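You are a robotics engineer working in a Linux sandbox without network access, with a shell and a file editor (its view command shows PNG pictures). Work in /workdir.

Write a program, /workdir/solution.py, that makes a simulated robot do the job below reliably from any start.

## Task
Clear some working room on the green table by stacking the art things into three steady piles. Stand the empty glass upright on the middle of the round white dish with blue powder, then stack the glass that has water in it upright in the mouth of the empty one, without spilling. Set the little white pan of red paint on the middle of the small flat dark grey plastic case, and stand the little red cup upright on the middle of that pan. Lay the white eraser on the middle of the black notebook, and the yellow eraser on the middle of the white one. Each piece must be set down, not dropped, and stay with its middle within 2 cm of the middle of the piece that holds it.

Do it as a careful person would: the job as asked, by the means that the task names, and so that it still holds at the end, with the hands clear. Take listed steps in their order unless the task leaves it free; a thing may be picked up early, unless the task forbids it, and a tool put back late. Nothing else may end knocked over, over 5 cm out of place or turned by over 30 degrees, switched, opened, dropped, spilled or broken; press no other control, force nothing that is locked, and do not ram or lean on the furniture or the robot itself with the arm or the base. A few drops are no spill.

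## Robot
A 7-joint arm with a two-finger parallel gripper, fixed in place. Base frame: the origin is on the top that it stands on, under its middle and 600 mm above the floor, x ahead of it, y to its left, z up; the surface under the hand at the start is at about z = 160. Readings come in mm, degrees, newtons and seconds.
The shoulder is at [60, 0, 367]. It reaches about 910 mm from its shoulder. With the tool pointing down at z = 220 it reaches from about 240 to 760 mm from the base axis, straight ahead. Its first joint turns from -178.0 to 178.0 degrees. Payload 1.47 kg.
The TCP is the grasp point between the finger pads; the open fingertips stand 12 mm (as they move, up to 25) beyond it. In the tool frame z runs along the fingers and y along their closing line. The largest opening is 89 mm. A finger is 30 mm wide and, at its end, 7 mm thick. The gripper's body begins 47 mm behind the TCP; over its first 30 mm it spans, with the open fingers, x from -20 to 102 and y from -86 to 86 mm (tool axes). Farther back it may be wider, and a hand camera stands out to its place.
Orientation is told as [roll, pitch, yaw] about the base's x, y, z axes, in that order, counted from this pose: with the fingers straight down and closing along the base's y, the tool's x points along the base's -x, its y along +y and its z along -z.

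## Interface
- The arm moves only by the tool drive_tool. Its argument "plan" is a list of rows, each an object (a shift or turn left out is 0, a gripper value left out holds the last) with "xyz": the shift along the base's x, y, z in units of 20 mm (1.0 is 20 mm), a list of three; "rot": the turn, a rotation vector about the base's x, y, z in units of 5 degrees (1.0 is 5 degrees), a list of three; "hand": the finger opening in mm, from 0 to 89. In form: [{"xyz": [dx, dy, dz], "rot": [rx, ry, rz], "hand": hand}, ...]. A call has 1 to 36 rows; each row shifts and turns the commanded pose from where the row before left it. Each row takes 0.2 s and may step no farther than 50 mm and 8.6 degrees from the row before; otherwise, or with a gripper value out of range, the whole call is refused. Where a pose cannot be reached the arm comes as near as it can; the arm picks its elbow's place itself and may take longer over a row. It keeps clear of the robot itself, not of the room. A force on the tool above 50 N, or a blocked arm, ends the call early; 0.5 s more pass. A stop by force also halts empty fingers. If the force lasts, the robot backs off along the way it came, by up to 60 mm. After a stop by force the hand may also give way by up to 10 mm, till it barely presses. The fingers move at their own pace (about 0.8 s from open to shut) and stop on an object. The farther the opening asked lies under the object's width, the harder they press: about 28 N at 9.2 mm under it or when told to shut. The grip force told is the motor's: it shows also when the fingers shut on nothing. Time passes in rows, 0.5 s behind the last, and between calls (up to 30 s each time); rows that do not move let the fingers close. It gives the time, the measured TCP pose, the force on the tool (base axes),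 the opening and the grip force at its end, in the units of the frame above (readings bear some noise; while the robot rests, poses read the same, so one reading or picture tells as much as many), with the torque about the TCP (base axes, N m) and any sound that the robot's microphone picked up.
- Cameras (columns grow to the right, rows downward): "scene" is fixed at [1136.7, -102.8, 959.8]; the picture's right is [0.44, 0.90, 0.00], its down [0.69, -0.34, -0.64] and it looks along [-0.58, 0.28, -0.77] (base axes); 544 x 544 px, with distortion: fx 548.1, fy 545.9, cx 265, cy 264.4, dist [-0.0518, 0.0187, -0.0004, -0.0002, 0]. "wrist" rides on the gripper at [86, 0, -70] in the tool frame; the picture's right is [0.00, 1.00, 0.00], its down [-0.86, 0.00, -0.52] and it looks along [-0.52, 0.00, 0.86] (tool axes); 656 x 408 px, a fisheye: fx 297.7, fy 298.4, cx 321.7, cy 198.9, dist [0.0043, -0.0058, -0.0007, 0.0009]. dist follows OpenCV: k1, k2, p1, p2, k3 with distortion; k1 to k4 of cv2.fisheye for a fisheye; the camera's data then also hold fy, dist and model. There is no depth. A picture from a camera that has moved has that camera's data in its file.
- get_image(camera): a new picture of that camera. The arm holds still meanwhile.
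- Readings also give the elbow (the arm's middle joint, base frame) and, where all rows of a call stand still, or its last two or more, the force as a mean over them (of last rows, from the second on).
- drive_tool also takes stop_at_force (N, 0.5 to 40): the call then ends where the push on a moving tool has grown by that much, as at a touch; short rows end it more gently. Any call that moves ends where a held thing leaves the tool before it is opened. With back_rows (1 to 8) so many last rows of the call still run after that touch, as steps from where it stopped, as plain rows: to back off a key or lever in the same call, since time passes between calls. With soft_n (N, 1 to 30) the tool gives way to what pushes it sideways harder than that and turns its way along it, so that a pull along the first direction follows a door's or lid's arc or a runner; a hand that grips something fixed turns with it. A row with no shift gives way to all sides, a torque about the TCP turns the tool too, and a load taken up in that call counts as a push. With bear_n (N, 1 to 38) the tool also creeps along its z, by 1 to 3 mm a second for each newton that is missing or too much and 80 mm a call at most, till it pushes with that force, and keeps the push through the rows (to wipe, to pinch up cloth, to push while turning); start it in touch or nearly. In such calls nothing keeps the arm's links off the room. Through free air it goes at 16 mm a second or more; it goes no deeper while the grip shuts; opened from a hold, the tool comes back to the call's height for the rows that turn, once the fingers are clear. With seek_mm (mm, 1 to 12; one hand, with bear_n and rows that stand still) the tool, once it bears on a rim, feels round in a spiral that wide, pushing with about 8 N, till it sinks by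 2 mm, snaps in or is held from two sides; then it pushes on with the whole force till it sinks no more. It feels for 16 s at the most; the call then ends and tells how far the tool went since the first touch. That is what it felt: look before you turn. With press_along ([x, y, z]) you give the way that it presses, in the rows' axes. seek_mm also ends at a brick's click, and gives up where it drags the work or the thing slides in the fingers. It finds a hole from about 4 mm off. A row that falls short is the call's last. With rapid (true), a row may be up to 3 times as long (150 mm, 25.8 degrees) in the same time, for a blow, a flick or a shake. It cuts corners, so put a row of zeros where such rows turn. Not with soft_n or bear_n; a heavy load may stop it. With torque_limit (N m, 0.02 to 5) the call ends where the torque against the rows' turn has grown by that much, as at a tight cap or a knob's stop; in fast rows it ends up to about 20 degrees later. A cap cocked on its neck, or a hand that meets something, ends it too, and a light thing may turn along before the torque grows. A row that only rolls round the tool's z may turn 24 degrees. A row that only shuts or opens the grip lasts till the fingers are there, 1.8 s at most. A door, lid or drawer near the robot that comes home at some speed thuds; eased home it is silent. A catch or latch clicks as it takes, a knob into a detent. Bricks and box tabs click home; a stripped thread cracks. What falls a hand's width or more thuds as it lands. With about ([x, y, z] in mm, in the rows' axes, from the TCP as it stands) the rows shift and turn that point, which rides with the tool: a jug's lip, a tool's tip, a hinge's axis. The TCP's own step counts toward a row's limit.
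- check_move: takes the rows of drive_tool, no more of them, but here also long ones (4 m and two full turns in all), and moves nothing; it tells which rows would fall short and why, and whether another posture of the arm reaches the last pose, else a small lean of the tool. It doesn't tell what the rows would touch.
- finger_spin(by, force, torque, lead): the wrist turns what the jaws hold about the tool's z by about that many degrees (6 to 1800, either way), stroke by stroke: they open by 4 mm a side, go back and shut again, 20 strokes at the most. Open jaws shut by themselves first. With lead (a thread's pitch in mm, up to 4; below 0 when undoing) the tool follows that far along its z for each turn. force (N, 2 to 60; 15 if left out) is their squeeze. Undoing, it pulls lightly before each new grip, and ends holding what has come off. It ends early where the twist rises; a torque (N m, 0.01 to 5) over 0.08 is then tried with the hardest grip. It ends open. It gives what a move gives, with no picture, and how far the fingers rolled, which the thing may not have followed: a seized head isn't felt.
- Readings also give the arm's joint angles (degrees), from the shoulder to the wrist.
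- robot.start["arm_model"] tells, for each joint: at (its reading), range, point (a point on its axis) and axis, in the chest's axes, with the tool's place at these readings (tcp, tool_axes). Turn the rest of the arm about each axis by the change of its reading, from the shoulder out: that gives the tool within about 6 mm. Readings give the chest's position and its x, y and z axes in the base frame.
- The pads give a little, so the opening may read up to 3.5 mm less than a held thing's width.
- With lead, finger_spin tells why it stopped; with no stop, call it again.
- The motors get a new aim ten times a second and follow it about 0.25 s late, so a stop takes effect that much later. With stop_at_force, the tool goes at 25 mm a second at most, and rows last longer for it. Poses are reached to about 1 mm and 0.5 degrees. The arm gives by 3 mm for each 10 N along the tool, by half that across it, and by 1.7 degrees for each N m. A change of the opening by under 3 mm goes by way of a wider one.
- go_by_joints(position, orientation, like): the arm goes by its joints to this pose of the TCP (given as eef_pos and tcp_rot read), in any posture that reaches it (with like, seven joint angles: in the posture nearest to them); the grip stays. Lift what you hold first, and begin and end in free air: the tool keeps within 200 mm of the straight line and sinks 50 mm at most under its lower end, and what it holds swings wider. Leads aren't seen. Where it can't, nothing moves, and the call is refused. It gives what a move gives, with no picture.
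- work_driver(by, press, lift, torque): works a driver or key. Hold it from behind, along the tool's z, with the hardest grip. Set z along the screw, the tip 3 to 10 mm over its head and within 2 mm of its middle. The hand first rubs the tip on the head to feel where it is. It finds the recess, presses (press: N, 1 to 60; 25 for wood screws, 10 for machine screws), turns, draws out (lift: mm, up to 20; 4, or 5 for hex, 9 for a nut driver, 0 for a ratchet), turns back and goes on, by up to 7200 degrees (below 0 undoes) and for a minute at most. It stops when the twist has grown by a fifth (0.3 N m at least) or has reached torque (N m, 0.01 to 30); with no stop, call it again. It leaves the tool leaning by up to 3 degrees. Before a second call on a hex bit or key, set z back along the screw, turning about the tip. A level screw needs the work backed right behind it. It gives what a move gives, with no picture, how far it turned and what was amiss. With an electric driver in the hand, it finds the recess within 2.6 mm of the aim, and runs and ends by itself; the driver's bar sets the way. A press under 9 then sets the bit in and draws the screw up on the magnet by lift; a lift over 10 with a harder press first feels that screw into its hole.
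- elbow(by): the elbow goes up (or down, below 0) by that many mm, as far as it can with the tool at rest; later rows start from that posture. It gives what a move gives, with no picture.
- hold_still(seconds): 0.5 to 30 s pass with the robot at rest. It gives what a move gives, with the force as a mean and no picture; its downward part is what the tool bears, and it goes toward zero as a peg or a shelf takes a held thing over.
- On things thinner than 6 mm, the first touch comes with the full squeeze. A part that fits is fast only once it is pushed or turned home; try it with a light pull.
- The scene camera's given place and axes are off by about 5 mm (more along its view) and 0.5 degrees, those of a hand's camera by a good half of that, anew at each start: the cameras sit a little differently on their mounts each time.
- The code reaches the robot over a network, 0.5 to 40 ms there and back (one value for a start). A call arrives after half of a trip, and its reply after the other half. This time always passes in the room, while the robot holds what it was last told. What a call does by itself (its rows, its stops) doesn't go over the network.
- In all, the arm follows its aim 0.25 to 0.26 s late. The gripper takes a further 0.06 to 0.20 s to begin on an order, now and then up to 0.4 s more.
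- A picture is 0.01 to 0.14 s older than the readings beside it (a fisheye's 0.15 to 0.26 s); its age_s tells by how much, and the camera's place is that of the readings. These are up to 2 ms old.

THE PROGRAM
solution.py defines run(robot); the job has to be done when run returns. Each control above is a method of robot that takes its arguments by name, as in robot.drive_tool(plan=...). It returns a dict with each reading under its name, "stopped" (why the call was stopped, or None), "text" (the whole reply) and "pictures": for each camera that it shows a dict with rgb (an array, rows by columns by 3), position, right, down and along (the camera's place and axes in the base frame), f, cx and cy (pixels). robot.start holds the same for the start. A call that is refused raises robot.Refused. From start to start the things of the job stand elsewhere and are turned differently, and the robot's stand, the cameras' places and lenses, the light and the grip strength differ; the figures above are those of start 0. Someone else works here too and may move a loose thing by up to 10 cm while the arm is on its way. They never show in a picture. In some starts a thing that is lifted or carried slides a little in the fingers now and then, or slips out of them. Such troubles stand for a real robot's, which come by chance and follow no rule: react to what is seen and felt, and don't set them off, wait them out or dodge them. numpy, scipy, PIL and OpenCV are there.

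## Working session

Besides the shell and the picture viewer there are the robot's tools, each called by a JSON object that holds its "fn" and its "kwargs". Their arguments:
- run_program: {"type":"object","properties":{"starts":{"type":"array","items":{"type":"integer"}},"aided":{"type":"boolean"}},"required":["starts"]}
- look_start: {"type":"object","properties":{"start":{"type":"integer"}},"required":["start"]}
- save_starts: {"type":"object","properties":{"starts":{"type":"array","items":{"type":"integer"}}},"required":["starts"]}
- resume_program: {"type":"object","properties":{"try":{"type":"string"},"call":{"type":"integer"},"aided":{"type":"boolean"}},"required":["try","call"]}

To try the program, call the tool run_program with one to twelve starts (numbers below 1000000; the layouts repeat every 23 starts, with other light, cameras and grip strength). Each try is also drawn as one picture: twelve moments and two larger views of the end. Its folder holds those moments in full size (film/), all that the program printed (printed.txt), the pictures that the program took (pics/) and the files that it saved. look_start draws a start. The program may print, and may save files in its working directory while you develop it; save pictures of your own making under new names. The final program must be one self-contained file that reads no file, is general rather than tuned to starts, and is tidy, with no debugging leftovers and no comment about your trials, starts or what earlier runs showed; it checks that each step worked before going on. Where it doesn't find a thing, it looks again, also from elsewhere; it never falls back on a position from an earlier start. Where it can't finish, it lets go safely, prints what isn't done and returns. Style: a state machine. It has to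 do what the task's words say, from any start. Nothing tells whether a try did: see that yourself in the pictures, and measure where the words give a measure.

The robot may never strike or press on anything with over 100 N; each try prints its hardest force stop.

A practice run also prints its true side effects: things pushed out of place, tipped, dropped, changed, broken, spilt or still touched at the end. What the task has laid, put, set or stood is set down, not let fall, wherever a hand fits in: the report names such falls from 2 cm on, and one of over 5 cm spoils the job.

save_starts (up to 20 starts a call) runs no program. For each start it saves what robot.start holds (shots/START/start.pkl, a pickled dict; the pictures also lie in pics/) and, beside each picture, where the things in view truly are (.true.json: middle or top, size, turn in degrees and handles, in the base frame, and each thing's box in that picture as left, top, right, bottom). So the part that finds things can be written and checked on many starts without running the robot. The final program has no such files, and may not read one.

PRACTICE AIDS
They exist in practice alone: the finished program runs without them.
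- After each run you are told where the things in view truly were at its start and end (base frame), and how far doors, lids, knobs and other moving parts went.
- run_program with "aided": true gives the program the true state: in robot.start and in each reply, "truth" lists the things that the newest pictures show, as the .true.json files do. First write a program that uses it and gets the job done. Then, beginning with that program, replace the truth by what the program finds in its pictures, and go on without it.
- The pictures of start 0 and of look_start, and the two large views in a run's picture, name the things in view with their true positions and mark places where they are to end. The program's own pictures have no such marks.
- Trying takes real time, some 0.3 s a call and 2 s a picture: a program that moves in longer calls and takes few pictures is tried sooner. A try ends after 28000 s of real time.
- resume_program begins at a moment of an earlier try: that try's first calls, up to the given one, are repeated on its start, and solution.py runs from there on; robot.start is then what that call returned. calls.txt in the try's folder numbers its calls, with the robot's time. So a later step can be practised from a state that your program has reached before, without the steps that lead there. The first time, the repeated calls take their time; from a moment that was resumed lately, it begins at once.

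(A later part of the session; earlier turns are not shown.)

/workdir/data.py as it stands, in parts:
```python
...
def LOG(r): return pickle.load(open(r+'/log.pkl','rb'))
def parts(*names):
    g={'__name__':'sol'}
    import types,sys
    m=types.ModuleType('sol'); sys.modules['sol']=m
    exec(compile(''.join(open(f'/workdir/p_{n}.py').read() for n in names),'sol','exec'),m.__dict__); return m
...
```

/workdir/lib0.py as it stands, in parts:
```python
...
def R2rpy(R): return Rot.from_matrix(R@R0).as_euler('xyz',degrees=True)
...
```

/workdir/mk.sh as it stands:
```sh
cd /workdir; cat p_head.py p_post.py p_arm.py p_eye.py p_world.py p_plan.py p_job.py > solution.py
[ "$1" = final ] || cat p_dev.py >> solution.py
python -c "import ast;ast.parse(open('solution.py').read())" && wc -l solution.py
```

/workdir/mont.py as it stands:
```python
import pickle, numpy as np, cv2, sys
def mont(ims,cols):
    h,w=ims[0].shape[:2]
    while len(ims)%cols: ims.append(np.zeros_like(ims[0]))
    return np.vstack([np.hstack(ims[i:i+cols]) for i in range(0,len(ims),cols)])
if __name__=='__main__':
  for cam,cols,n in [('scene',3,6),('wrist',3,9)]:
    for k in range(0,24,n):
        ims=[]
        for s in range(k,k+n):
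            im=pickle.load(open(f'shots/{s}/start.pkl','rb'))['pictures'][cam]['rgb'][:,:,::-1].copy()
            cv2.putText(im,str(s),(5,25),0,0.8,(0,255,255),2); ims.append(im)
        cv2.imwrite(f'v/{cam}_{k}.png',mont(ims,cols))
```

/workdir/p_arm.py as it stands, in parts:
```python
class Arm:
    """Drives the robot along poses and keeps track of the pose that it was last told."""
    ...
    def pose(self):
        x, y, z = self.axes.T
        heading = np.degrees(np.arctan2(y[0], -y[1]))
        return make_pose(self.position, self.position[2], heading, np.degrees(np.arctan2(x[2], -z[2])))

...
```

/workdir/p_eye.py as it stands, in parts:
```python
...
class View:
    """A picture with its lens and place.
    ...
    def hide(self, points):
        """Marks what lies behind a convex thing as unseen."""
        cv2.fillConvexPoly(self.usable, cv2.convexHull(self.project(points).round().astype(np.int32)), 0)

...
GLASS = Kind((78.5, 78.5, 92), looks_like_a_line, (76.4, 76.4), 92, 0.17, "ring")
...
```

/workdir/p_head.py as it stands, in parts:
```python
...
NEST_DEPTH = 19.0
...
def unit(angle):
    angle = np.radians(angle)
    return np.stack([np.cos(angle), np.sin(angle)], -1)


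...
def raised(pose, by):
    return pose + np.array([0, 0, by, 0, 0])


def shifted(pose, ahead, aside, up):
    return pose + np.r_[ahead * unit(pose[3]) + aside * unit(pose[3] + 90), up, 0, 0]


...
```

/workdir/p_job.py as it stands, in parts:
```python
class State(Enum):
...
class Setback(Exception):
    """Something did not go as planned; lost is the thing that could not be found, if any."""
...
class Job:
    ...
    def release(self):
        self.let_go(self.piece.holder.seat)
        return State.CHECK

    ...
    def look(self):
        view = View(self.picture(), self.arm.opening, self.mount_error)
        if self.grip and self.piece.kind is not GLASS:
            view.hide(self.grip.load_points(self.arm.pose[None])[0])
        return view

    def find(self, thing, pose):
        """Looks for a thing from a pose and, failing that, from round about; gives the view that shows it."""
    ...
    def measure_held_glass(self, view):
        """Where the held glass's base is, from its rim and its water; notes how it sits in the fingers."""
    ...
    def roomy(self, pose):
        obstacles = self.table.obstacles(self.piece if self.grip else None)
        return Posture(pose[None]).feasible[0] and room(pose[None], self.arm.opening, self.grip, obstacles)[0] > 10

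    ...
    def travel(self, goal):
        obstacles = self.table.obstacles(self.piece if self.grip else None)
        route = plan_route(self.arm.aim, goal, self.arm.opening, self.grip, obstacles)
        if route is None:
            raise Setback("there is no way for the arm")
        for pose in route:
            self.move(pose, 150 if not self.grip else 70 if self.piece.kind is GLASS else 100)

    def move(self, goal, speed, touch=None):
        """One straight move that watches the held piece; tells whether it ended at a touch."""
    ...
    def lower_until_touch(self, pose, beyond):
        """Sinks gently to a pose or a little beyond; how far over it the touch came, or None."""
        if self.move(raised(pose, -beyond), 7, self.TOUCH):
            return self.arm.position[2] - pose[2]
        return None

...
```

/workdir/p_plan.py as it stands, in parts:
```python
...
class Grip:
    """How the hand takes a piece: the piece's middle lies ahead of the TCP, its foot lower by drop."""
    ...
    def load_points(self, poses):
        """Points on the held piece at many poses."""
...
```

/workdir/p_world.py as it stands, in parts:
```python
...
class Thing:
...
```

```bash
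cd /workdir && cat p_job.py p_dev.py
```

```text
class State(Enum):
    SURVEY = auto()
    TELL_GLASSES = auto()
    NEXT_STEP = auto()
    APPROACH = auto()
    TAKE = auto()
    CARRY = auto()
    SET_DOWN = auto()
    NEST = auto()
    RELEASE = auto()
    CHECK = auto()
    RECOVER = auto()
    PUT_BACK = auto()
    INSPECT = auto()
    PARK = auto()
    DONE = auto()


class Setback(Exception):
    """Something did not go as planned; lost is the thing that could not be found, if any."""

    def __init__(self, reason, lost=None):
        super().__init__(reason)
        self.lost = lost


def distance(a, b):
    return float(np.linalg.norm(np.subtract(a[:2], b[:2])))


class Job:
    """The state machine: each state is the method of its name and returns the next state."""

    TRIES = 7
    TOUCH = 3.0
    SQUEEZE = 8.5
    # Places to survey from: distance from the shoulder, bearing from the table's middle, lean.
    NEAR_VIEWS = ((420, 22, 22), (420, 0, 22), (420, -22, 22))
    FAR_VIEWS = ((690, -20, 31), (690, 0, 31), (690, 20, 31))
    MORE_VIEWS = ((740, 10, 40), (740, -12, 40), (560, -10, 28), (560, 12, 28), (540, 36, 28), (350, 8, 22))
    # Shifts of the hand for further looks at one thing: ahead, aside, up.
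    OTHER_LOOKS = ((0, 0, 0), (-45, 0, 45), (-70, 70, 100), (-70, -70, 100), (60, 0, 100))

    def __init__(self, robot):
        self.robot = robot
        self.arm = Arm(robot)
        dish, case, notebook = Thing("dish", DISH), Thing("grey case", CASE), Thing("notebook", NOTEBOOK)
        self.empty = Thing("empty glass", GLASS, dish)
        self.full = Thing("glass of water", GLASS, self.empty)
        pan, white = Thing("paint pan", PAN, case), Thing("white eraser", WHITE_ERASER, notebook)
        self.pieces = [self.empty, self.full, pan, Thing("red cup", CUP, pan),
                       white, Thing("yellow eraser", YELLOW_ERASER, white)]
        self.table = Table([dish, case, notebook] + self.pieces)
        self.mount_error = None
        self.glasses_told = self.inspected = False
        self.placed = set()
        self.setbacks = dict.fromkeys([None] + self.pieces, 0)
        self.setback = None
        self.piece = self.plan = self.grip = self.target = self.held_opening = None
        self.refused = []

    def run(self):
        state = State.SURVEY
        while state is not State.DONE:
            try:
                state = getattr(self, state.name.lower())()
            except (Setback, self.robot.Refused) as setback:
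                print(f"{state.name}: {setback}")
                self.setback = setback
                self.setbacks[self.piece] += 1
                stuck = state is State.PARK or self.setbacks[self.piece] > self.TRIES + 3
                state = State.DONE if stuck else State.RECOVER
        for piece in self.pieces:
            if piece not in self.placed:
                print(f"Not done: the {piece.name} is not on the {piece.holder.name}.")
        if len(self.placed) == len(self.pieces):
            print("All three piles stand.")

    # States

    def survey(self):
        """Looks over the table from above, for all things whose place is not known."""
        if self.arm.aim is None:
            self.table.find_middle([View(picture) for picture in self.robot.start["pictures"].values()])
            self.arm.unfold(self.lookout(420, 0, 22))
        self.arm.set_opening(WIDE_OPEN)
        pictures = [self.picture_from(*place) for place in self.NEAR_VIEWS + self.FAR_VIEWS]
        first = self.mount_error is None
        if first:
            self.mount_error = find_mount_error(pictures)
        views = [View(picture, WIDE_OPEN, self.mount_error) for picture in pictures]
        if first:
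            self.table.find_height(views)
        if not self.table.locate(views):
            more = [View(self.picture_from(*place), WIDE_OPEN, self.mount_error) for place in self.MORE_VIEWS]
            views += more
            if not self.table.locate(more):
                self.table.locate(views)
        self.table.map_fixtures(views)
        return State.NEXT_STEP

    def next_step(self):
        for piece in self.pieces:
            footing = piece.holder.xy is not None and (piece.holder in self.placed or not piece.holder.holder)
            if piece not in self.placed and piece.xy is not None and footing and self.setbacks[piece] < self.TRIES:
                if piece is not self.piece:
                    self.piece, self.refused = piece, []
                return State.TELL_GLASSES if piece.kind is GLASS and not self.glasses_told else State.APPROACH
        self.piece = None
        return State.PARK if self.inspected else State.INSPECT

    def tell_glasses(self):
        """Looks down into the glasses to see which of them holds the water."""
        tints = {self.full: WATER_TINT}
        for glass in (self.full, self.empty):
            if glass.xy is not None:
                view = self.hover_over(glass)
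                tints[glass] = wateriness(view, glass.xy, glass.foot)
        if tints[self.empty] > tints[self.full]:
            self.empty.xy, self.full.xy = self.full.xy, self.empty.xy
        self.glasses_told = True
        return State.NEXT_STEP

    def approach(self):
        self.hover_over(self.piece)
        return State.TAKE

    def take(self):
        """Lowers the open fingers round the piece, shuts them and lifts it."""
        grip, piece = self.plan, self.piece
        self.move(raised(grip.pose, HOVER), 60)
        level_with_top = raised(grip.pose, piece.kind.size[2] - grip.drop + 32)
        if self.move(level_with_top, 20, self.TOUCH) or self.move(grip.pose, 8, self.TOUCH):
            short = self.arm.position[2] - grip.pose[2]
            if short > 2.5:
                self.refused.append(grip)
                raise Setback(f"the fingers met something {short:.0f} mm short of the {piece.name}")
            grip.drop += short + 1
            self.move(raised(self.arm.aim, 1), 10)
        self.arm.set_opening(grip.width - self.SQUEEZE)
        if not grip.width - 5 < self.arm.opening < grip.width + 7:
            self.refused.append(grip)
            self.arm.set_opening(grip.opening)
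            raise Setback(f"the fingers did not close on the {piece.name}")
        self.grip, self.held_opening = grip, self.arm.opening
        self.move(raised(self.arm.aim, 30), 40)
        return State.CARRY

    def carry(self):
        """Brings the piece over its holder, until the holder is seen where it was expected."""
        piece, holder = self.piece, self.piece.holder
        for _ in range(5):
            self.aim_at(holder.xy, holder.seat, holder.yaw)
            before = holder.xy
            if holder.kind is GLASS:
                view = self.find(holder, shifted(self.target, -90, 0, NEST_DEPTH + 25))
            else:
                view = self.find(holder, raised(self.target, 45))
            if piece.kind is GLASS:
                self.measure_held_glass(view)
            if distance(before, holder.xy) < (2.5 if holder.kind is GLASS else max(5, holder.kind.size[1] / 16)):
                if holder.kind is GLASS:
                    # The earlier sighting, from straight above, is the finer one.
                    holder.xy = before
                self.aim_at(holder.xy, holder.seat, holder.yaw)
                return State.NEST if holder.kind is GLASS else State.SET_DOWN
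        raise Setback(f"the {holder.name} is seen at ever new places")

    def set_down(self):
        self.travel(raised(self.target, 30))
        miss = self.lower_until_touch(self.target, 5)
        if miss is None or miss > 14:
            raise Setback(f"the {self.piece.name} did not meet the {self.piece.holder.name} at the right height")
        return State.RELEASE

    def nest(self):
        """Centres the held glass's base over the other's mouth by eye and lets it slide in."""
        mouth = self.piece.holder
        self.travel(raised(self.target, NEST_DEPTH + 20))
        for nudge in [np.zeros(2)] * 2 + [unit(angle) for angle in (0, 180, 90, 270)]:
            for _ in range(5):
                base = self.measure_held_glass(self.look())
                error = np.r_[mouth.xy + nudge, mouth.top + 4] - base
                if np.linalg.norm(error[:2]) < 0.4 and abs(error[2]) < 2:
                    break
                self.move(self.arm.aim + np.r_[error, 0, 0], 25)
            self.target = np.r_[self.arm.aim[:2], mouth.seat + self.grip.drop, self.arm.aim[3:]]
            miss = self.lower_until_touch(self.target, 7)
            if miss is None:
                raise Setback("the glass of water did not meet the empty glass")
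            if miss < 6:
                return State.RELEASE
            self.move(raised(self.target, NEST_DEPTH + 4), 15)
        raise Setback("the glass of water stops on the rim of the empty glass")

    def release(self):
        self.let_go(self.piece.holder.seat)
        return State.CHECK

    def check(self):
        """Looks whether the piece stands on the middle of its holder."""
        piece, holder = self.piece, self.piece.holder
        view = self.find(piece, self.arm.aim)
        if holder.kind in (DISH, NOTEBOOK):
            self.table.sight(holder, view)
        off = distance(piece.xy, holder.xy)
        limit = 6 if holder.kind is GLASS else min(0.3 * holder.kind.size[1], 12)
        last_try = self.setbacks[piece] >= self.TRIES - 1
        if off > (17 if last_try else limit) or abs(piece.foot - holder.seat) > 7:
            raise Setback(f"the {piece.name} is {off:.0f} mm off the middle of the {holder.name}")
        self.placed.add(piece)
        print(f"The {piece.name} is on the {holder.name}, {off:.0f} mm from its middle.")
        return State.NEXT_STEP

    def recover(self):
        """Gets clear of whatever happened, and chooses how to go on."""
        lost = getattr(self.setback, "lost", None)
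        if self.arm.aim is not None:
            self.move(raised(self.arm.aim, np.clip(self.clear_height() - self.arm.aim[2], 0, HOVER)), 40)
        if self.grip:
            return State.PUT_BACK if lost or self.setbacks[self.piece] >= self.TRIES else State.CARRY
        if lost:
            lost.xy, self.setback = None, None
            self.placed.discard(lost)
        return State.SURVEY if lost or not self.table.fixtures else State.NEXT_STEP

    def put_back(self):
        """Sets the held piece down where it was taken."""
        pose = self.grip.pose
        self.travel(raised(pose, 40))
        self.lower_until_touch(pose, 25)
        self.let_go(self.table.height_under(self.piece, self.piece.xy))
        return State.RECOVER

    def inspect(self):
        """Looks at each pile once more; a top piece that has moved is done again."""
        self.inspected = True
        for piece in self.pieces[1::2]:
            if piece in self.placed:
                reach = np.clip(distance(piece.xy, SHOULDER) - 40, 380, 740)
                view = View(self.picture_from(reach, bearing(piece.xy) - self.table.middle, 35),
                            self.arm.opening, self.mount_error)
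                if not search([view], piece.kind, piece.foot, piece.xy, 10):
                    self.placed.discard(piece)
                    self.piece = piece
                    self.inspected = False
                    self.hover_over(piece)
                    return State.CHECK
        return State.PARK

    def park(self):
        self.travel(self.lookout(420, 0, 22))
        return State.DONE

    # Looking

    def lookout(self, reach, turn, lean):
        heading = self.table.middle + turn
        return make_pose(SHOULDER[:2] + reach * unit(heading), self.table.z + 310, heading, lean)

    def picture(self):
        return self.robot.get_image(camera="wrist")["pictures"]["wrist"]

    def picture_from(self, reach, turn, lean):
        self.travel(self.lookout(reach, turn, lean))
        return self.picture()

    def look(self):
        view = View(self.picture(), self.arm.opening, self.mount_error)
        if self.grip and self.piece.kind is not GLASS:
            view.hide(self.grip.load_points(self.arm.pose[None])[0])
        return view

    def find(self, thing, pose):
        """Looks for a thing from a pose and, failing that, from round about; gives the view that shows it."""
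        for shift in self.OTHER_LOOKS:
            place = shifted(pose, *shift)
            if any(shift) and not self.roomy(place):
                continue
            self.travel(place)
            view = self.look()
            if self.table.sight(thing, view):
                return view
        raise Setback(f"the {thing.name} is not to be seen", thing)

    def hover_over(self, piece):
        """Follows a piece until it is seen lying still under the fingers; keeps the grip as the plan."""
        clutter, view, settled = self.table.clutter, None, False
        for round_ in range(7):
            self.plan = plan_grip(piece, self.table.obstacles(piece) + [clutter], self.arm.aim, self.refused)
            if self.plan is None:
                raise Setback(f"the {piece.name} is out of reach")
            hover = raised(self.plan.pose, HOVER)
            if settled and (np.abs(hover - self.arm.aim).max() < 9 or round_ > 3):
                self.travel(hover)
                self.arm.set_opening(self.plan.opening)
                return view
            if self.plan.opening < self.arm.opening - 5:
                self.arm.set_opening(self.plan.opening)
            before = piece.xy
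            view = self.find(piece, hover)
            clutter, settled = self.table.clutter_near(piece, view), distance(before, piece.xy) < 6
        raise Setback(f"the {piece.name} is seen at ever new places")

    def measure_held_glass(self, view):
        """Where the held glass's base is, from its rim and its water; notes how it sits in the fingers."""
        glass, pose = self.piece, self.arm.pose
        rim = measure_rim(view, np.r_[glass.xy, glass.top])
        if rim is None:
            return np.r_[glass.xy, glass.foot]
        base = rim - UP * GLASS.size[2]
        water = glass is self.full and fit_circle(view, base + UP * WATER_DEPTH, WATER_RADIUS, water_edge, 4)
        if water and abs(water[1] - WATER_RADIUS) < 1.5:
            base[:2] += (water[0] - rim)[:2] * GLASS.size[2] / (GLASS.size[2] - WATER_DEPTH)
        self.grip.ahead, self.grip.drop = (base - pose[:3])[:2] @ unit(pose[3]), pose[2] - base[2]
        return base

    # Moving

    def clear_height(self):
        """A height of the TCP at which the fingers and their load are over what they worked on."""
        if self.grip:
            return max(self.grip.pose[2], self.piece.holder.top + self.grip.drop) + 25
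        return self.plan.pose[2] + HOVER if self.plan else 0

    def roomy(self, pose):
        obstacles = self.table.obstacles(self.piece if self.grip else None)
        return Posture(pose[None]).feasible[0] and room(pose[None], self.arm.opening, self.grip, obstacles)[0] > 10

    def aim_at(self, xy, foot, yaw):
        self.target, cost = plan_placing(self.grip, xy, foot, yaw, self.table.obstacles(self.piece), self.arm.aim)
        if np.isinf(cost):
            raise Setback(f"the {self.piece.holder.name} is out of reach", self.piece.holder)

    def travel(self, goal):
        obstacles = self.table.obstacles(self.piece if self.grip else None)
        route = plan_route(self.arm.aim, goal, self.arm.opening, self.grip, obstacles)
        if route is None:
            raise Setback("there is no way for the arm")
        for pose in route:
            self.move(pose, 150 if not self.grip else 70 if self.piece.kind is GLASS else 100)

    def move(self, goal, speed, touch=None):
        """One straight move that watches the held piece; tells whether it ended at a touch."""
        stopped = self.arm.move(goal, speed, touch)
        if self.grip:
            piece, pose = self.piece, self.arm.pose
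            piece.xy = pose[:2] + self.grip.ahead * unit(pose[3])
            piece.foot, piece.yaw = pose[2] - self.grip.drop, pose[3] + self.grip.turn
            if self.arm.opening < self.held_opening - 4:
                self.grip, self.refused = None, []
                piece.foot = self.table.height_under(piece, piece.xy)
                raise Setback(f"the {piece.name} slipped out of the fingers")
        if stopped and touch is None:
            raise Setback(f"the move was cut short: {stopped}")
        return bool(stopped)

    def lower_until_touch(self, pose, beyond):
        """Sinks gently to a pose or a little beyond; how far over it the touch came, or None."""
        if self.move(raised(pose, -beyond), 7, self.TOUCH):
            return self.arm.position[2] - pose[2]
        return None

    def let_go(self, foot):
        self.arm.set_opening(release_opening(self.grip))
        self.grip, self.piece.foot = None, foot
        self.move(raised(self.arm.aim, HOVER), 50)


def run(robot):
    Job(robot).run()


# ---- development tracing (not part of the final program)
def run(robot):
    import pickle, time, traceback
    T=open('trace.txt','w'); log=[]; truth={}
    def P(*a): print(*a,file=T,flush=True)
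    def r(x,n=1): return np.round(np.array(x,float),n).tolist()
    TN={'dish':'chalk powder dish','grey case':'chalk case','notebook':'notebook','empty glass':'spare glass','glass of water':'water glass','paint pan':'watercolour pan','red cup':'mixing cup','white eraser':'sleeved eraser','yellow eraser':'soft art eraser'}
    def note(o):
        for t in o.get('truth') or []:
            if t['name'] in TN.values():
                old=truth.get(t['name'])
                if old and (distance(old['centre'],t['centre'])>4 or abs(old.get('tilt',0)-t.get('tilt',0))>3) and not (job.piece and TN[job.piece.name]==t['name'] and job.grip): P('  TRUTH',t['name'],old['centre'],'->',t['centre'],'tilt',t.get('tilt'))
                truth[t['name']]=t
    class R:
        Refused=robot.Refused; start=robot.start
        def __getattr__(s,n):
            def f(**k):
                o=getattr(robot,n)(**k); note(o); s.calls=s.__dict__.get('calls',0)+1
                if n=='get_image':
                    log.append((job.state,o['pictures']['wrist'],dict(job.arm.reading,truth=None,pictures=None),o.get('truth'),job.piece and job.piece.name,job.grip and (job.grip.ahead,job.grip.drop,job.grip.turn)))
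                    P(f'  #{s.calls} picture',len(log)-1)
                else: P(f'  #{s.calls}',n[:5],o['time'],r(o['eef_pos']),'F',r(o['force']),'op',o['opening'],'j',r(o['joint angles'],0),k.get('stop_at_force') or '',(o['stopped'] or '')[:150],o.get('sound') or o.get('sounds') or '')
                if 'heard' in o.get('text','') or 'ound' in o.get('text',''): P('  TEXT',o['text'][-200:])
                return o
            return f
    job=Job(R()); job.state=None; note(robot.start)
    def wrap_state(name):
        f=getattr(job,name)
        def g():
            job.state=name; P(name.upper(),job.piece and job.piece.name or '')
            if name=='take': p=job.plan; P('  plan',r(p.pose),'w',p.width,'open',r(p.opening),'ahead',p.ahead,'turn',p.turn,'room',r(arm_gaps(p.pose[None],p.opening,job.table.obstacles(job.piece))))
            try: out=f()
            except Exception as e: P('  SETBACK',e); raise
            if name=='survey': P('  mount',r(job.mount_error),'mid',r(job.table.middle),job.table.z,[(t.name,t.xy is not None and err(t)) for t in job.table.things])
            return out
        setattr(job,name,g)
    def err(t): return r(t.xy-truth[TN[t.name]]['centre'][:2]) if TN[t.name] in truth else r(t.xy)
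    for s in State:
        if s is not State.DONE: wrap_state(s.name.lower())
    G=globals(); search0=G['search']; last=[]
    def search1(*a):
        o=search0(*a); last[:]=o; return o
    G['search']=search1
    sight0=job.table.sight
    def sight(t,v):
        ok=sight0(t,v); P('  sight',t.name,ok,r(t.xy),r(t.foot),'err',err(t),'scores',r([o.score for o in last],2)); return ok
    job.table.sight=sight
    m0=job.measure_held_glass
    def m(v):
        rim=measure_rim(v,np.r_[job.piece.xy,job.piece.top]); b=m0(v); P('  base',r(b,2),'to holder',r(b[:2]-job.piece.holder.xy,2),'tilt',rim is not None and r(b[:2]-rim[:2],2),'ahead',r(job.grip.ahead),'drop',r(job.grip.drop)); return b
    job.measure_held_glass=m
    w0=G['wateriness']
    def w(*a):
        o=w0(*a); P('  tint',r(o,3)); return o
    G['wateriness']=w
    t0=time.time()
    try: job.run()
    except Exception: print(traceback.format_exc()[-900:])
    finally:
        G['search'],G['wateriness']=search0,w0
        pickle.dump(log,open('log.pkl','wb')); print('pics',len(log),'real',round(time.time()-t0),'cpu',round(time.process_time()))
```

```bash
cd /workdir && ls runs runs/011_start0 && cut -c1-170 runs/011_start0/trace.txt | grep -v 'picture' | awk '!/^  #/ || /force|stop/' | head -220; cat data.py dev.py
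```

```text
runs:
003_start0
004_start8
005_start10
006_start0
007_start0
009_start47
010_start48
010_start49
010_start54
010_start57
010_start60
010_start61
010_start63
010_start66
011_start0

runs/011_start0:
calls.txt
film
film.png
log.pkl
pics
printed.txt
solution.py
trace.txt
SURVEY 
  mount [0.7, 0.4, -0.4] mid 16.0 160.0 [('dish', [-0.1, -0.8]), ('grey case', [0.9, 0.7]), ('notebook', [2.9, 0.2]), ('empty glass', [0.4, -0.3]), ('glass of water', [-0
NEXT_STEP 
TELL_GLASSES empty glass
  sight glass of water True [915.7, 49.4] 160.0 err [-0.3, -0.6] scores [0.93, 0.26]
  tint 0.031
  sight empty glass True [698.7, 275.5] 160.0 err [-0.3, -0.5] scores [0.93, 0.26]
  tint -0.004
NEXT_STEP empty glass
APPROACH empty glass
  sight empty glass True [698.4, 275.1] 160.0 err [-0.6, -0.9] scores [0.93, 0.25]
TAKE empty glass
  plan [698.4, 275.1, 239.0, 23.3, 50.0] w 78.5 open 89.0 ahead 0 turn 0 room [55.0]
CARRY empty glass
  sight dish True [855.9, 244.7] 160.0 err [0.9, -1.3] scores [0.53]
  base [855.95, 245.29, 211.83] to holder [0.06, 0.56] tilt [0.0, 0.0] ahead 0.8 drop 80.6
SET_DOWN empty glass
  #41 drive 96.1 [855.1, 244.6, 249.7] F [0.4, 0.5, -1.0] op 77.5 j [17.0, 56.0, -0.0, 70.0, -1.0, 4.0, 1.0] 3.0 stopped in row 27: the force on the tool changed by as mu
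RELEASE empty glass
CHECK empty glass
  sight empty glass True [856.4, 244.6] 169.0 err [-0.6, -0.4] scores [0.79]
  sight dish True [852.9, 247.7] 160.0 err [-2.1, 1.7] scores [0.47]
NEXT_STEP empty glass
APPROACH glass of water
  sight glass of water True [915.5, 48.4] 160.0 err [-0.5, -1.6] scores [0.94, 0.17]
TAKE glass of water
  plan [915.5, 48.4, 239.0, 3.2, 50.0] w 78.5 open 89.0 ahead 0 turn 0 room [19.5]
CARRY glass of water
  sight empty glass True [857.1, 245.1] 169.0 err [0.1, 0.1] scores [0.65]
  base [772.49, 216.97, 287.71] to holder [-84.6, -28.14] tilt [0.59, -0.74] ahead 0.9 drop 78.2
NEST glass of water
  base [857.89, 242.45, 280.48] to holder [1.51, -2.18] tilt [1.12, -0.36] ahead 1.1 drop 77.8
  base [855.17, 245.72, 265.81] to holder [-1.21, 1.09] tilt [0.78, -0.16] ahead 1.1 drop 78.2
  base [856.86, 246.66, 263.65] to holder [0.48, 2.03] tilt [0.95, -0.11] ahead 1.1 drop 78.2
  base [855.85, 242.54, 266.45] to holder [-0.53, -2.09] tilt [0.76, -0.38] ahead 1.2 drop 78.2
  base [856.2, 244.33, 263.9] to holder [-0.18, -0.3] tilt [0.98, -0.55] ahead 1.2 drop 78.4
  #70 drive 145.6 [855.4, 244.9, 320.6] F [-1.0, 0.3, -3.3] op 77.4 j [17.0, 49.0, 1.0, 69.0, -1.0, 11.0, 1.0] 3.0 stopped in row 20: the force on the tool changed by as 
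RELEASE glass of water
CHECK glass of water
  sight glass of water True [856.0, 244.9] 242.0 err [-1.0, -0.1] scores [0.92]
NEXT_STEP glass of water
APPROACH paint pan
  sight paint pan True [407.9, 99.7] 160.0 err [-1.1, -0.3] scores [0.65]
  sight paint pan True [409.4, 99.7] 160.0 err [0.4, -0.3] scores [0.66]
  sight paint pan True [407.9, 99.7] 160.0 err [-1.1, -0.3] scores [0.64]
  sight paint pan True [408.9, 99.7] 160.0 err [-0.1, -0.3] scores [0.66]
TAKE paint pan
  plan [408.9, 99.7, 186.6, 24.0, 0.0] w 44 open 60.0 ahead 0 turn 90 room [15.4]
CARRY paint pan
  sight grey case True [588.9, 263.2] 160.0 err [0.9, -0.8] scores [0.64]
SET_DOWN paint pan
  #96 drive 213.0 [588.8, 263.3, 199.8] F [0.2, 0.4, 0.5] op 44.0 j [20.0, 31.0, 7.0, 96.0, -5.0, 53.0, 32.0] 3.0 stopped in row 25: the force on the tool changed by as m
RELEASE paint pan
CHECK paint pan
  sight paint pan True [587.8, 263.8] 172.0 err [-1.2, 0.8] scores [0.63]
NEXT_STEP paint pan
APPROACH red cup
  sight red cup True [438.9, 222.7] 160.0 err [-1.1, -1.3] scores [0.81]
TAKE red cup
  plan [438.9, 222.7, 192.1, 54.0, 0.0] w 39 open 55.0 ahead 0 turn 0 room [21.2]
CARRY red cup
  sight paint pan True [585.8, 271.3] 172.0 err [-3.2, 8.3] scores [0.7]
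  sight paint pan True [590.8, 261.8] 172.0 err [1.8, -1.2] scores [0.65]
  sight paint pan True [586.8, 271.3] 172.0 err [-2.2, 8.3] scores [0.7]
  sight paint pan True [591.3, 262.3] 172.0 err [2.3, -0.7] scores [0.64]
  sight paint pan True [586.8, 271.3] 172.0 err [-2.2, 8.3] scores [0.7]
  SETBACK the paint pan is seen at ever new places
RECOVER red cup
CARRY red cup
  sight paint pan True [591.8, 261.8] 172.0 err [2.8, -1.2] scores [0.63]
  sight paint pan True [587.3, 271.3] 172.0 err [-1.7, 8.3] scores [0.69]
  sight paint pan True [592.3, 261.8] 172.0 err [3.3, -1.2] scores [0.61]
  sight paint pan True [587.8, 271.3] 172.0 err [-1.2, 8.3] scores [0.69]
  sight paint pan True [592.3, 261.3] 172.0 err [3.3, -1.7] scores [0.62]
  SETBACK the paint pan is seen at ever new places
RECOVER red cup
CARRY red cup
  sight paint pan True [587.8, 270.8] 172.0 err [-1.2, 7.8] scores [0.68]
  sight paint pan True [592.3, 261.3] 172.0 err [3.3, -1.7] scores [0.62]
  sight paint pan True [587.8, 270.8] 172.0 err [-1.2, 7.8] scores [0.66]
  sight paint pan True [592.3, 261.3] 172.0 err [3.3, -1.7] scores [0.62]
  sight paint pan True [587.8, 271.3] 172.0 err [-1.2, 8.3] scores [0.69]
  SETBACK the paint pan is seen at ever new places
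RECOVER red cup
CARRY red cup
  sight paint pan True [591.8, 261.3] 172.0 err [2.8, -1.7] scores [0.63]
  sight paint pan True [587.3, 270.8] 172.0 err [-1.7, 7.8] scores [0.67]
  sight paint pan True [592.3, 261.3] 172.0 err [3.3, -1.7] scores [0.61]
  sight paint pan True [587.3, 270.8] 172.0 err [-1.7, 7.8] scores [0.69]
  sight paint pan True [592.3, 261.3] 172.0 err [3.3, -1.7] scores [0.62]
  SETBACK the paint pan is seen at ever new places
RECOVER red cup
CARRY red cup
  sight paint pan True [587.3, 271.3] 172.0 err [-1.7, 8.3] scores [0.68]
  sight paint pan True [591.3, 261.8] 172.0 err [2.3, -1.2] scores [0.64]
  sight paint pan True [587.3, 271.3] 172.0 err [-1.7, 8.3] scores [0.68]
  sight paint pan True [592.3, 261.3] 172.0 err [3.3, -1.7] scores [0.62]
  sight paint pan True [587.8, 270.8] 172.0 err [-1.2, 7.8] scores [0.68]
  SETBACK the paint pan is seen at ever new places
RECOVER red cup
CARRY red cup
  sight paint pan True [592.8, 260.8] 172.0 err [3.8, -2.2] scores [0.6]
  sight paint pan True [588.3, 270.8] 172.0 err [-0.7, 7.8] scores [0.67]
  sight paint pan True [592.8, 261.3] 172.0 err [3.8, -1.7] scores [0.6]
  sight paint pan True [587.8, 270.8] 172.0 err [-1.2, 7.8] scores [0.69]
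  sight paint pan True [592.3, 260.8] 172.0 err [3.3, -2.2] scores [0.61]
  SETBACK the paint pan is seen at ever new places
RECOVER red cup
CARRY red cup
  sight paint pan True [588.3, 270.8] 172.0 err [-0.7, 7.8] scores [0.67]
  sight paint pan True [592.3, 261.8] 172.0 err [3.3, -1.2] scores [0.62]
  sight paint pan True [587.3, 271.3] 172.0 err [-1.7, 8.3] scores [0.68]
  sight paint pan True [592.3, 261.3] 172.0 err [3.3, -1.7] scores [0.62]
  sight paint pan True [587.8, 270.8] 172.0 err [-1.2, 7.8] scores [0.69]
  SETBACK the paint pan is seen at ever new places
RECOVER red cup
PUT_BACK red cup
  #187 drive 416.2 [438.1, 223.0, 192.0] F [0.7, -1.0, 0.2] op 37.7 j [13.0, 6.0, 17.0, 134.0, -3.0, 40.0, -22.0] 3.0 stopped in row 32: the force on the tool changed by 
RECOVER red cup
NEXT_STEP red cup
APPROACH white eraser
  sight white eraser True [705.9, 199.2] 160.0 err [-0.1, -0.8] scores [0.89]
TAKE white eraser
  plan [705.9, 199.2, 191.0, -0.0, 15.0] w 24 open 40.0 ahead 0 turn 0 room [26.8]
CARRY white eraser
  sight notebook True [476.9, 430.2] 160.0 err [1.9, 0.2] scores [0.92]
SET_DOWN white eraser
  #205 drive 453.4 [477.3, 429.9, 204.5] F [0.3, 0.1, 1.0] op 23.8 j [12.0, 31.0, 34.0, 106.0, -8.0, 38.0, -46.0] 3.0 stopped in row 26: the force on the tool changed by 
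RELEASE white eraser
CHECK white eraser
  sight white eraser True [475.8, 429.9] 173.0 err [-1.2, -0.1] scores [0.65]
  sight notebook True [475.9, 430.2] 160.0 err [0.9, 0.2] scores [0.9]
NEXT_STEP white eraser
APPROACH yellow eraser
  sight yellow eraser True [452.4, 281.7] 160.0 err [-0.6, 0.7] scores [0.84]
TAKE yellow eraser
  plan [452.4, 281.7, 186.5, 90.0, 0.0] w 45 open 61.0 ahead 0 turn 90 room [25.8]
CARRY yellow eraser
  sight white eraser True [476.3, 429.4] 173.0 err [-0.7, -0.6] scores [0.63]
SET_DOWN yellow eraser
  #221 drive 488.6 [476.0, 429.4, 211.6] F [-0.6, 0.2, 0.8] op 44.6 j [31.0, 33.0, 19.0, 93.0, -12.0, 56.0, 50.0] 3.0 stopped in row 26: the force on the tool changed by 
RELEASE yellow eraser
CHECK yellow eraser
  sight yellow eraser True [475.0, 428.9] 185.0 err [0.0, -0.1] scores [0.61]
NEXT_STEP yellow eraser
INSPECT 
PARK 
from dev import *
import glob
RUNS=['runs/009_start47']+sorted(glob.glob('runs/010_start*'))
def LOG(r): return pickle.load(open(r+'/log.pkl','rb'))
def parts(*names):
    g={'__name__':'sol'}
    import types,sys
    m=types.ModuleType('sol'); sys.modules['sol']=m
    exec(compile(''.join(open(f'/workdir/p_{n}.py').read() for n in names),'sol','exec'),m.__dict__); return m
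KN={'spare glass':'GLASS','water glass':'GLASS','chalk powder dish':'DISH','chalk case':'CASE','watercolour pan':'PAN','mixing cup':'CUP','notebook':'NOTEBOOK','sleeved eraser':'WHITE_ERASER','soft art eraser':'YELLOW_ERASER'}
import numpy as np, cv2, pickle, time
from scipy.spatial.transform import Rotation as Rot
R0=np.diag([-1.,1,-1])
def rpy2R(rpy): return Rot.from_euler('xyz',rpy,degrees=True).as_matrix()@R0
def R2rpy(R): return Rot.from_matrix(R@R0).as_euler('xyz',degrees=True)
def Rz(a): return Rot.from_euler('z',a,degrees=True).as_matrix()
def Ry(a): return Rot.from_euler('y',a,degrees=True).as_matrix()
def Rx(a): return Rot.from_euler('x',a,degrees=True).as_matrix()
class Arm:
    def __init__(s,robot):
        s.r=robot; s.last=robot.start; s.log=[]
    def pose(s): return np.array(s.last['eef_pos']),rpy2R(s.last['tcp_rot'])
    def note(s,tag,o):
        s.last=o
        print(tag,[o.get(k) for k in ['time','eef_pos','tcp_rot','force','opening','grip_force','joint angles']],(o['stopped'] or '')[:60])
        s.log.append((tag,o))
        return o
    def rows(s,p,R=None,hand=None,step=40,rstep=7,n=None):
        p0,Ra=s.pose()
        if R is None: R=Ra
        d=np.array(p,float)-p0; rv=Rot.from_matrix(R@Ra.T).as_rotvec(degrees=True)
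        n=n or int(max(1,np.ceil(np.linalg.norm(d)/step),np.ceil(np.linalg.norm(rv)/rstep)))
        rows=[{'xyz':(d/n/20).tolist(),'rot':(rv/n/5).tolist()} for i in range(n)]
        if hand is not None: rows[0]['hand']=hand
        return rows
    def move(s,p,R=None,hand=None,step=40,rstep=7,tag='move',**kw):
        rows=s.rows(p,R,hand,step,rstep)
        for i in range(0,len(rows),36):
            o=s.note(tag,s.r.drive_tool(plan=rows[i:i+36],**kw))
            if o['stopped']: break
        return o
    def hand(s,w,tag='hand'):
        return s.note(tag,s.r.drive_tool(plan=[{'hand':w}]))
    def pic(s,cam,tag):
        o=s.r.get_image(camera=cam); s.log.append((tag,o)); return o
    def save(s): pickle.dump(s.log,open('log.pkl','wb'))
class Kin:
    def __init__(s,m,chest=(0,0,367)):
        s.at=np.array(m['at']); s.lo,s.hi=np.array(m['range']).T
        s.pt=np.array(m['point'])+chest; s.ax=np.array(m['axis']); s.ax/=np.linalg.norm(s.ax,axis=1)[:,None]
        s.tcp=np.array(m['tcp'])+chest; s.R=np.array(m['tool_axes']).T
        u,_,v=np.linalg.svd(s.R); s.R=u@v
    def fk(s,q):
        R=np.eye(3); t=np.zeros(3); P=[];A=[]
        Rs=Rot.from_rotvec(s.ax*np.radians(np.asarray(q)-s.at)[:,None]).as_matrix()
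        for i in range(7):
            P.append(R@s.pt[i]+t); A.append(R@s.ax[i])
            t=t+R@(s.pt[i]-Rs[i]@s.pt[i]); R=R@Rs[i]
        return R@s.tcp+t,R@s.R,np.array(P),np.array(A)
    def ik(s,p,R,q0,w3=0.3):
        q=np.array(q0,float)
        for it in range(100):
            t,Rt,P,A=s.fk(q)
            e=np.r_[p-t,300*Rot.from_matrix(R@Rt.T).as_rotvec(),-w3*300*np.radians(q[2])]
            J=np.vstack([np.cross(A,t-P).T,300*A.T,w3*300*np.eye(7)[2:3]])
            d=np.linalg.solve(J.T@J+100*np.eye(7),J.T@e); d*=min(1,0.3/max(abs(d).max(),1e-9))
            q=np.clip(q+np.degrees(d),s.lo,s.hi)
            if abs(d).max()<1e-4: break
        return q,np.linalg.norm(e[:6])
def project(c,P):
    d=np.asarray(P,float)-c['position']
    x,y,z=d@c['right'],d@c['down'],d@c['along']
    k=c['dist']
    if c['model']=='fisheye':
        r=np.hypot(x,y)+1e-9; t=np.arctan2(r,z); t2=t*t
        s=t*(1+t2*(k[0]+t2*(k[1]+t2*(k[2]+t2*k[3]))))/r
        u,v=x*s,y*s
    else:
        x,y=x/z,y/z; r2=x*x+y*y; s=1+r2*(k[0]+r2*(k[1]+r2*k[4]))
        u=x*s+2*k[2]*x*y+k[3]*(r2+2*x*x); v=y*s+k[2]*(r2+2*y*y)+2*k[3]*x*y
    return np.stack([c['f']*u+c['cx'],c['fy']*v+c['cy']],-1)
def rectify(c,o,e1,e2,r1,r2,res):
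    A,B=np.meshgrid(np.arange(r1[0],r1[1],res),np.arange(r2[0],r2[1],res))
    uv=project(c,o+A[...,None]*e1+B[...,None]*e2).astype(np.float32)
    return cv2.remap(c['rgb'][:,:,::-1].copy(),uv[...,0],uv[...,1],cv2.INTER_CUBIC)
def grid(im,r1,r2,res,step=20):
    im=im.copy(); g=im.copy()
    for a in range(int(np.ceil(r1[0]/step))*step,r1[1],step):
        x=int((a-r1[0])/res); cv2.line(g,(x,0),(x,im.shape[0]),(0,255,255),1); cv2.putText(im,str(a),(x+1,10),0,0.33,(255,0,0),1)
    for b in range(int(np.ceil(r2[0]/step))*step,r2[1],step):
        y=int((b-r2[0])/res); cv2.line(g,(0,y),(im.shape[1],y),(0,255,255),1); cv2.putText(im,str(b),(0,y-1),0,0.33,(255,0,0),1)
    return cv2.addWeighted(im,0.8,g,0.2,0)
def load(path):
    L=pickle.load(open(path+'/log.pkl','rb')); out=[]; last=None
    for tag,o in L:
        if 'eef_pos' in o: last=o
        for cam,c in (o.get('pictures') or {}).items(): out.append((tag,c,last,o.get('truth')))
    return out
from mont import mont
np.set_printoptions(precision=1,suppress=True,linewidth=150)
```

```bash
cd /workdir && cat mont.py && cat > t.py <<'E'
from data import *
S=parts('head','post','arm','eye','world','plan')
L=LOG('runs/011_start0')
idx=[i for i,e in enumerate(L) if e[0]=='carry' and e[4]=='red cup'][:3]
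print(idx)
ims=[]
for i in idx[:2]:
    st,pic,rd,tr,nm,g=L[i]
    v=S.View(pic,rd['opening'],np.array([.7,.4,-.4]))
    cup=S.Thing('c',S.CUP)
    A=S.Arm.__new__(S.Arm); A.reading=rd
    G=S.Grip(cup,None,39,55,*g)
    v.hide(G.load_points(A.pose[None])[0])
    im=pic['rgb'][:,:,::-1].copy()
    cs,_=cv2.findContours(v.usable,cv2.RETR_LIST,cv2.CHAIN_APPROX_NONE)
    im=cv2.resize(im,None,fx=3,fy=3,interpolation=cv2.INTER_CUBIC)
    cv2.polylines(im,[c*3+1 for c in cs],True,(0,255,255),1)
    ims.append(im[200:1000,600:1350])
cv2.imwrite('v/a.png',np.hstack(ims))
E
python3 t.py
```

```text
import pickle, numpy as np, cv2, sys
def mont(ims,cols):
    h,w=ims[0].shape[:2]
    while len(ims)%cols: ims.append(np.zeros_like(ims[0]))
    return np.vstack([np.hstack(ims[i:i+cols]) for i in range(0,len(ims),cols)])
if __name__=='__main__':
  for cam,cols,n in [('scene',3,6),('wrist',3,9)]:
    for k in range(0,24,n):
        ims=[]
        for s in range(k,k+n):
            im=pickle.load(open(f'shots/{s}/start.pkl','rb'))['pictures'][cam]['rgb'][:,:,::-1].copy()
            cv2.putText(im,str(s),(5,25),0,0.8,(0,255,255),2); ims.append(im)
        cv2.imwrite(f'v/{cam}_{k}.png',mont(ims,cols))
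[26, 27, 28]
```

View /workdir/v/a.png

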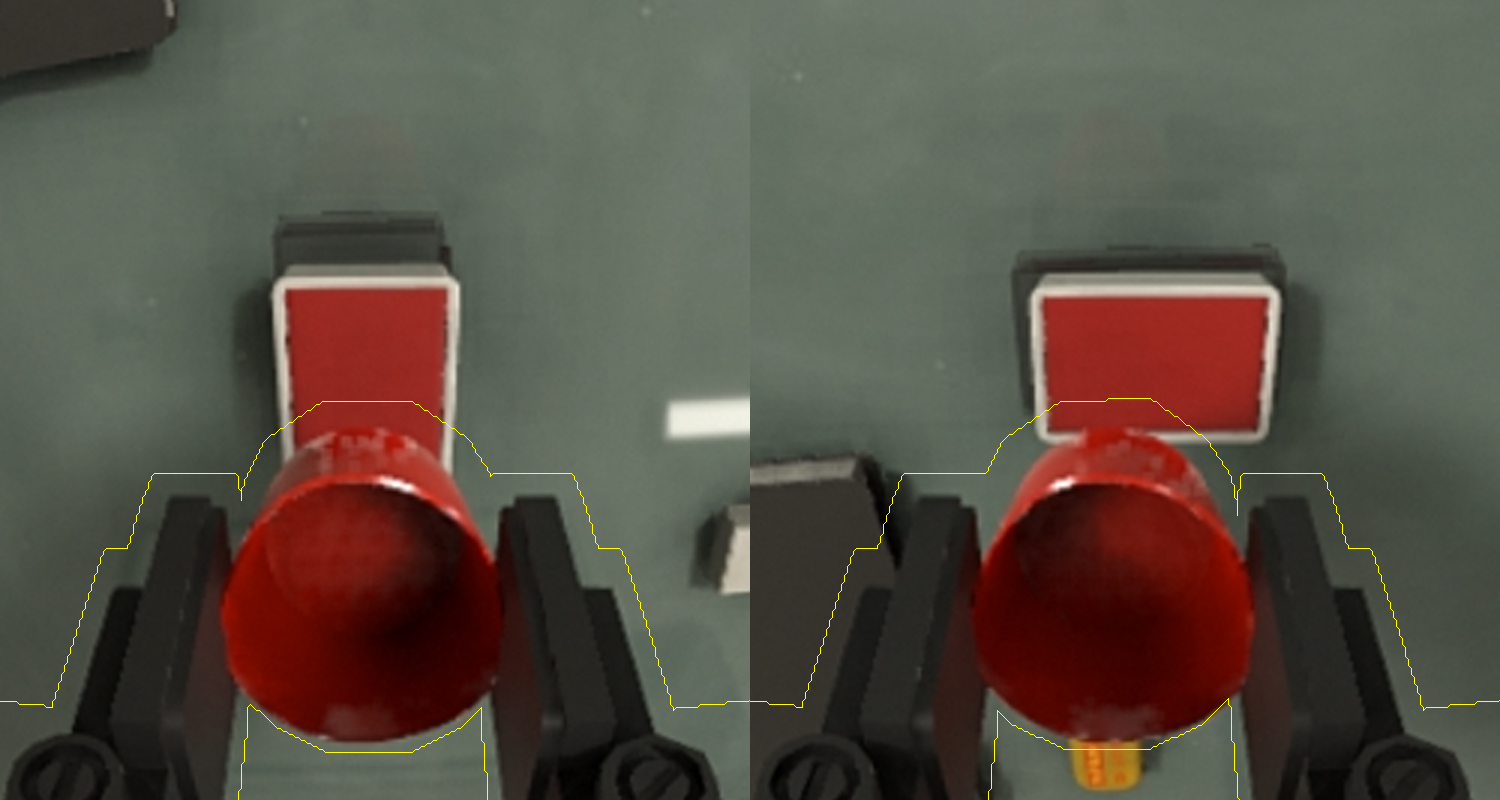

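```bash
cd /workdir && sed -n '/^NEST/,/^RELEASE/p' runs/011_start0/trace.txt | cut -c1-200; cat > t.py <<'E'
from data import *
S=parts('head','post','arm','eye','world','plan')
L=LOG('runs/011_start0')
np.set_printoptions(precision=2,suppress=True)
for i,e in enumerate(L):
    if e[0]=='nest':
        st,pic,rd,tr,nm,g=e
        v=S.View(pic,rd['opening'],np.array([.7,.4,-.4]))
        w=[t for t in tr if t['name']=='water glass']
        print(i,np.array(rd['eef_pos']),rd['tcp_rot'],'cam-tool',v.tool_place, R2rpy(v.tool_axes), w[0] if w else None)
E
python3 t.py; grep -n '' runs/011_start0/calls.txt | sed -n 58,72p | cut -c1-400
```

```text
NEST glass of water
  #58 drive 130.4 [769.8, 218.4, 389.9] F [-0.4, 0.0, -5.0] op 77.4 j [16.0, 26.0, 1.0, 97.0, -1.0, 8.0, 1.0]   
  #59 drive 132.8 [856.0, 243.3, 388.2] F [0.4, 0.9, -4.2] op 77.4 j [16.0, 46.0, 1.0, 65.0, -1.0, 20.0, 0.0]   
  #60 drive 134.5 [856.5, 243.1, 358.3] F [0.5, -0.4, -3.8] op 77.4 j [16.0, 47.0, 1.0, 67.0, -1.0, 16.0, 0.0]   
  #61 picture 13
  base [857.89, 242.45, 280.48] to holder [1.51, -2.18] tilt [1.12, -0.36] ahead 1.1 drop 77.8
  #62 drive 136.4 [853.9, 246.0, 344.0] F [-0.4, 0.8, -3.0] op 77.4 j [17.0, 48.0, 0.0, 69.0, -1.0, 14.0, 1.0]   
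  #63 picture 14
  base [855.17, 245.72, 265.81] to holder [-1.21, 1.09] tilt [0.78, -0.16] ahead 1.1 drop 78.2
  #64 drive 137.8 [855.6, 247.1, 341.8] F [-0.2, -0.1, -4.5] op 77.4 j [17.0, 48.0, -0.0, 68.0, -1.0, 14.0, 2.0]   
  #65 picture 15
  base [856.86, 246.66, 263.65] to holder [0.48, 2.03] tilt [0.95, -0.11] ahead 1.1 drop 78.2
  #66 drive 139.2 [854.5, 243.0, 344.7] F [-0.1, 0.0, -4.0] op 77.4 j [17.0, 48.0, 0.0, 69.0, -1.0, 14.0, 1.0]   
  #67 picture 16
  base [855.85, 242.54, 266.45] to holder [-0.53, -2.09] tilt [0.76, -0.38] ahead 1.2 drop 78.2
  #68 drive 140.7 [854.7, 245.1, 342.3] F [-0.5, -0.2, -4.3] op 77.4 j [17.0, 48.0, 1.0, 68.0, -1.0, 14.0, 1.0]   
  #69 picture 17
  base [856.2, 244.33, 263.9] to holder [-0.18, -0.3] tilt [0.98, -0.55] ahead 1.2 drop 78.4
  #70 drive 145.6 [855.4, 244.9, 320.6] F [-1.0, 0.3, -3.3] op 77.4 j [17.0, 49.0, 1.0, 69.0, -1.0, 11.0, 1.0] 3.0 stopped in row 20: the force on the tool changed by as much as was asked; the command
RELEASE glass of water
13 [856.5 243.1 358.3] [0.2, 50.0, -162.7] cam-tool [855.71 242.4  358.83] [   0.16   49.97 -162.68] {'name': 'water glass', 'centre': [858.0, 243.0, 326.0], 'size': [80.0, 78.0, 92.0], 'yaw': -86.0, 'tilt': 0, 'foot_top_z': [280.0, 373.0]}
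14 [853.9 246.  344. ] [0.2, 50.1, -162.7] cam-tool [853.33 245.49 344.13] [   0.17   49.97 -162.65] {'name': 'water glass', 'centre': [855.0, 246.0, 312.0], 'size': [80.0, 78.0, 92.0], 'yaw': -86.0, 'tilt': 0, 'foot_top_z': [265.0, 358.0]}
15 [855.6 247.1 341.8] [0.0, 50.0, -163.2] cam-tool [854.84 246.34 342.03] [   0.02   49.9  -163.24] {'name': 'water glass', 'centre': [857.0, 247.0, 310.0], 'size': [80.0, 78.0, 92.0], 'yaw': -86.0, 'tilt': 0, 'foot_top_z': [263.0, 356.0]}
16 [854.5 243.  344.7] [0.1, 50.0, -163.2] cam-tool [854.03 242.5  344.83] [   0.15   49.92 -163.17] {'name': 'water glass', 'centre': [856.0, 243.0, 312.0], 'size': [80.0, 78.0, 92.0], 'yaw': -86.0, 'tilt': 0, 'foot_top_z': [266.0, 359.0]}
17 [854.7 245.1 342.3] [0.1, 50.0, -162.8] cam-tool [854.16 244.48 342.23] [   0.06   49.9  -162.74] {'name': 'water glass', 'centre': [856.0, 245.0, 310.0], 'size': [80.0, 78.0, 92.0], 'yaw': -86.0, 'tilt': 0, 'foot_top_z': [264.0, 356.0]}
58:58 130.4 s drive_tool
59:59 132.8 s drive_tool
60:60 134.5 s drive_tool
61:61 134.5 s get_image
62:62 136.4 s drive_tool
63:63 136.4 s get_image
64:64 137.8 s drive_tool
65:65 137.8 s get_image
66:66 139.2 s drive_tool
67:67 139.3 s get_image
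68:68 140.7 s drive_tool
69:69 140.7 s get_image
70:70 145.6 s drive_tool
71:71 146.5 s drive_tool
72:72 148.6 s drive_tool
```

```bash
cd /workdir && python3 - <<'E'
import re
s=open('p_job.py').read()
s=s.replace('''    # Shifts of the hand for further looks at one thing: ahead, aside, up.
    OTHER_LOOKS = ((0, 0, 0), (-45, 0, 45), (-70, 70, 100), (-70, -70, 100), (60, 0, 100))
''','''    # Shifts of the hand for further looks at one thing: ahead, aside, up.
    OTHER_LOOKS = ((0, 0, 0), (-45, 0, 45), (-70, 70, 100), (-70, -70, 100), (60, 0, 100))
''')
s=s.replace('''            if holder.kind is GLASS:
                view = self.find(holder, shifted(self.target, -90, 0, NEST_DEPTH + 25))
            else:
                view = self.find(holder, raised(self.target, 45))
''','''            # From a little behind, the held piece does not hide its holder.
            back = 90 if piece.kind is GLASS else 55
            view = self.find(holder, raised(self.target, 45), [(-back, 0, up) for up in (0, 40, 80)])
''')
s=s.replace('''    def find(self, thing, pose):
        """Looks for a thing from a pose and, failing that, from round about; gives the view that shows it."""
        for shift in self.OTHER_LOOKS:
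            place = shifted(pose, *shift)
            if any(shift) and not self.roomy(place):
                continue
            self.travel(place)
''','''    def find(self, thing, pose, better=()):
        """Looks for a thing from a pose, or a better one, then from round about; gives the view that shows it."""
        first = [shift for shift in better if self.roomy(shifted(pose, *shift))][:1]
        for shift in first + list(self.OTHER_LOOKS):
            place = shifted(pose, *shift)
            if any(shift) and not self.roomy(place):
                continue
            self.travel(place)
''')
old=s[s.index('        mouth = self.piece.holder\n        self.travel(raised(self.target, NEST_DEPTH + 20))'):s.index('    def release(self):')]
new='''        mouth, offsets = self.piece.holder, []
        self.travel(raised(self.target, NEST_DEPTH + 20))
        for attempt, nudge in enumerate([np.zeros(2)] * 3 + [unit(angle) for angle in (0, 180, 90, 270)]):
            # Each move ends a little differently, so the base's offset from the aim is a mean over looks.
            for _ in range(1 if attempt else 3):
                offsets.append(self.measure_held_glass(self.look()) - self.arm.aim[:3])
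                place = np.r_[mouth.xy + nudge, mouth.seat] - np.mean(offsets[-4:], 0)
                self.target = np.r_[place, self.arm.aim[3:]]
                self.move(raised(self.target, NEST_DEPTH + 5), 25)
            miss = self.lower_until_touch(self.target, 7)
            if miss is None:
                raise Setback("the glass of water did not meet the empty glass")
            if miss < 6:
                return State.RELEASE
            self.move(raised(self.target, NEST_DEPTH + 8), 15)
        raise Setback("the glass of water stops on the rim of the empty glass")

'''
s=s.replace(old,new)
open('p_job.py','w').write(s)
E
sh mk.sh && python3 -c "import solution" && echo ok
```

```text
1265 solution.py
ok
```

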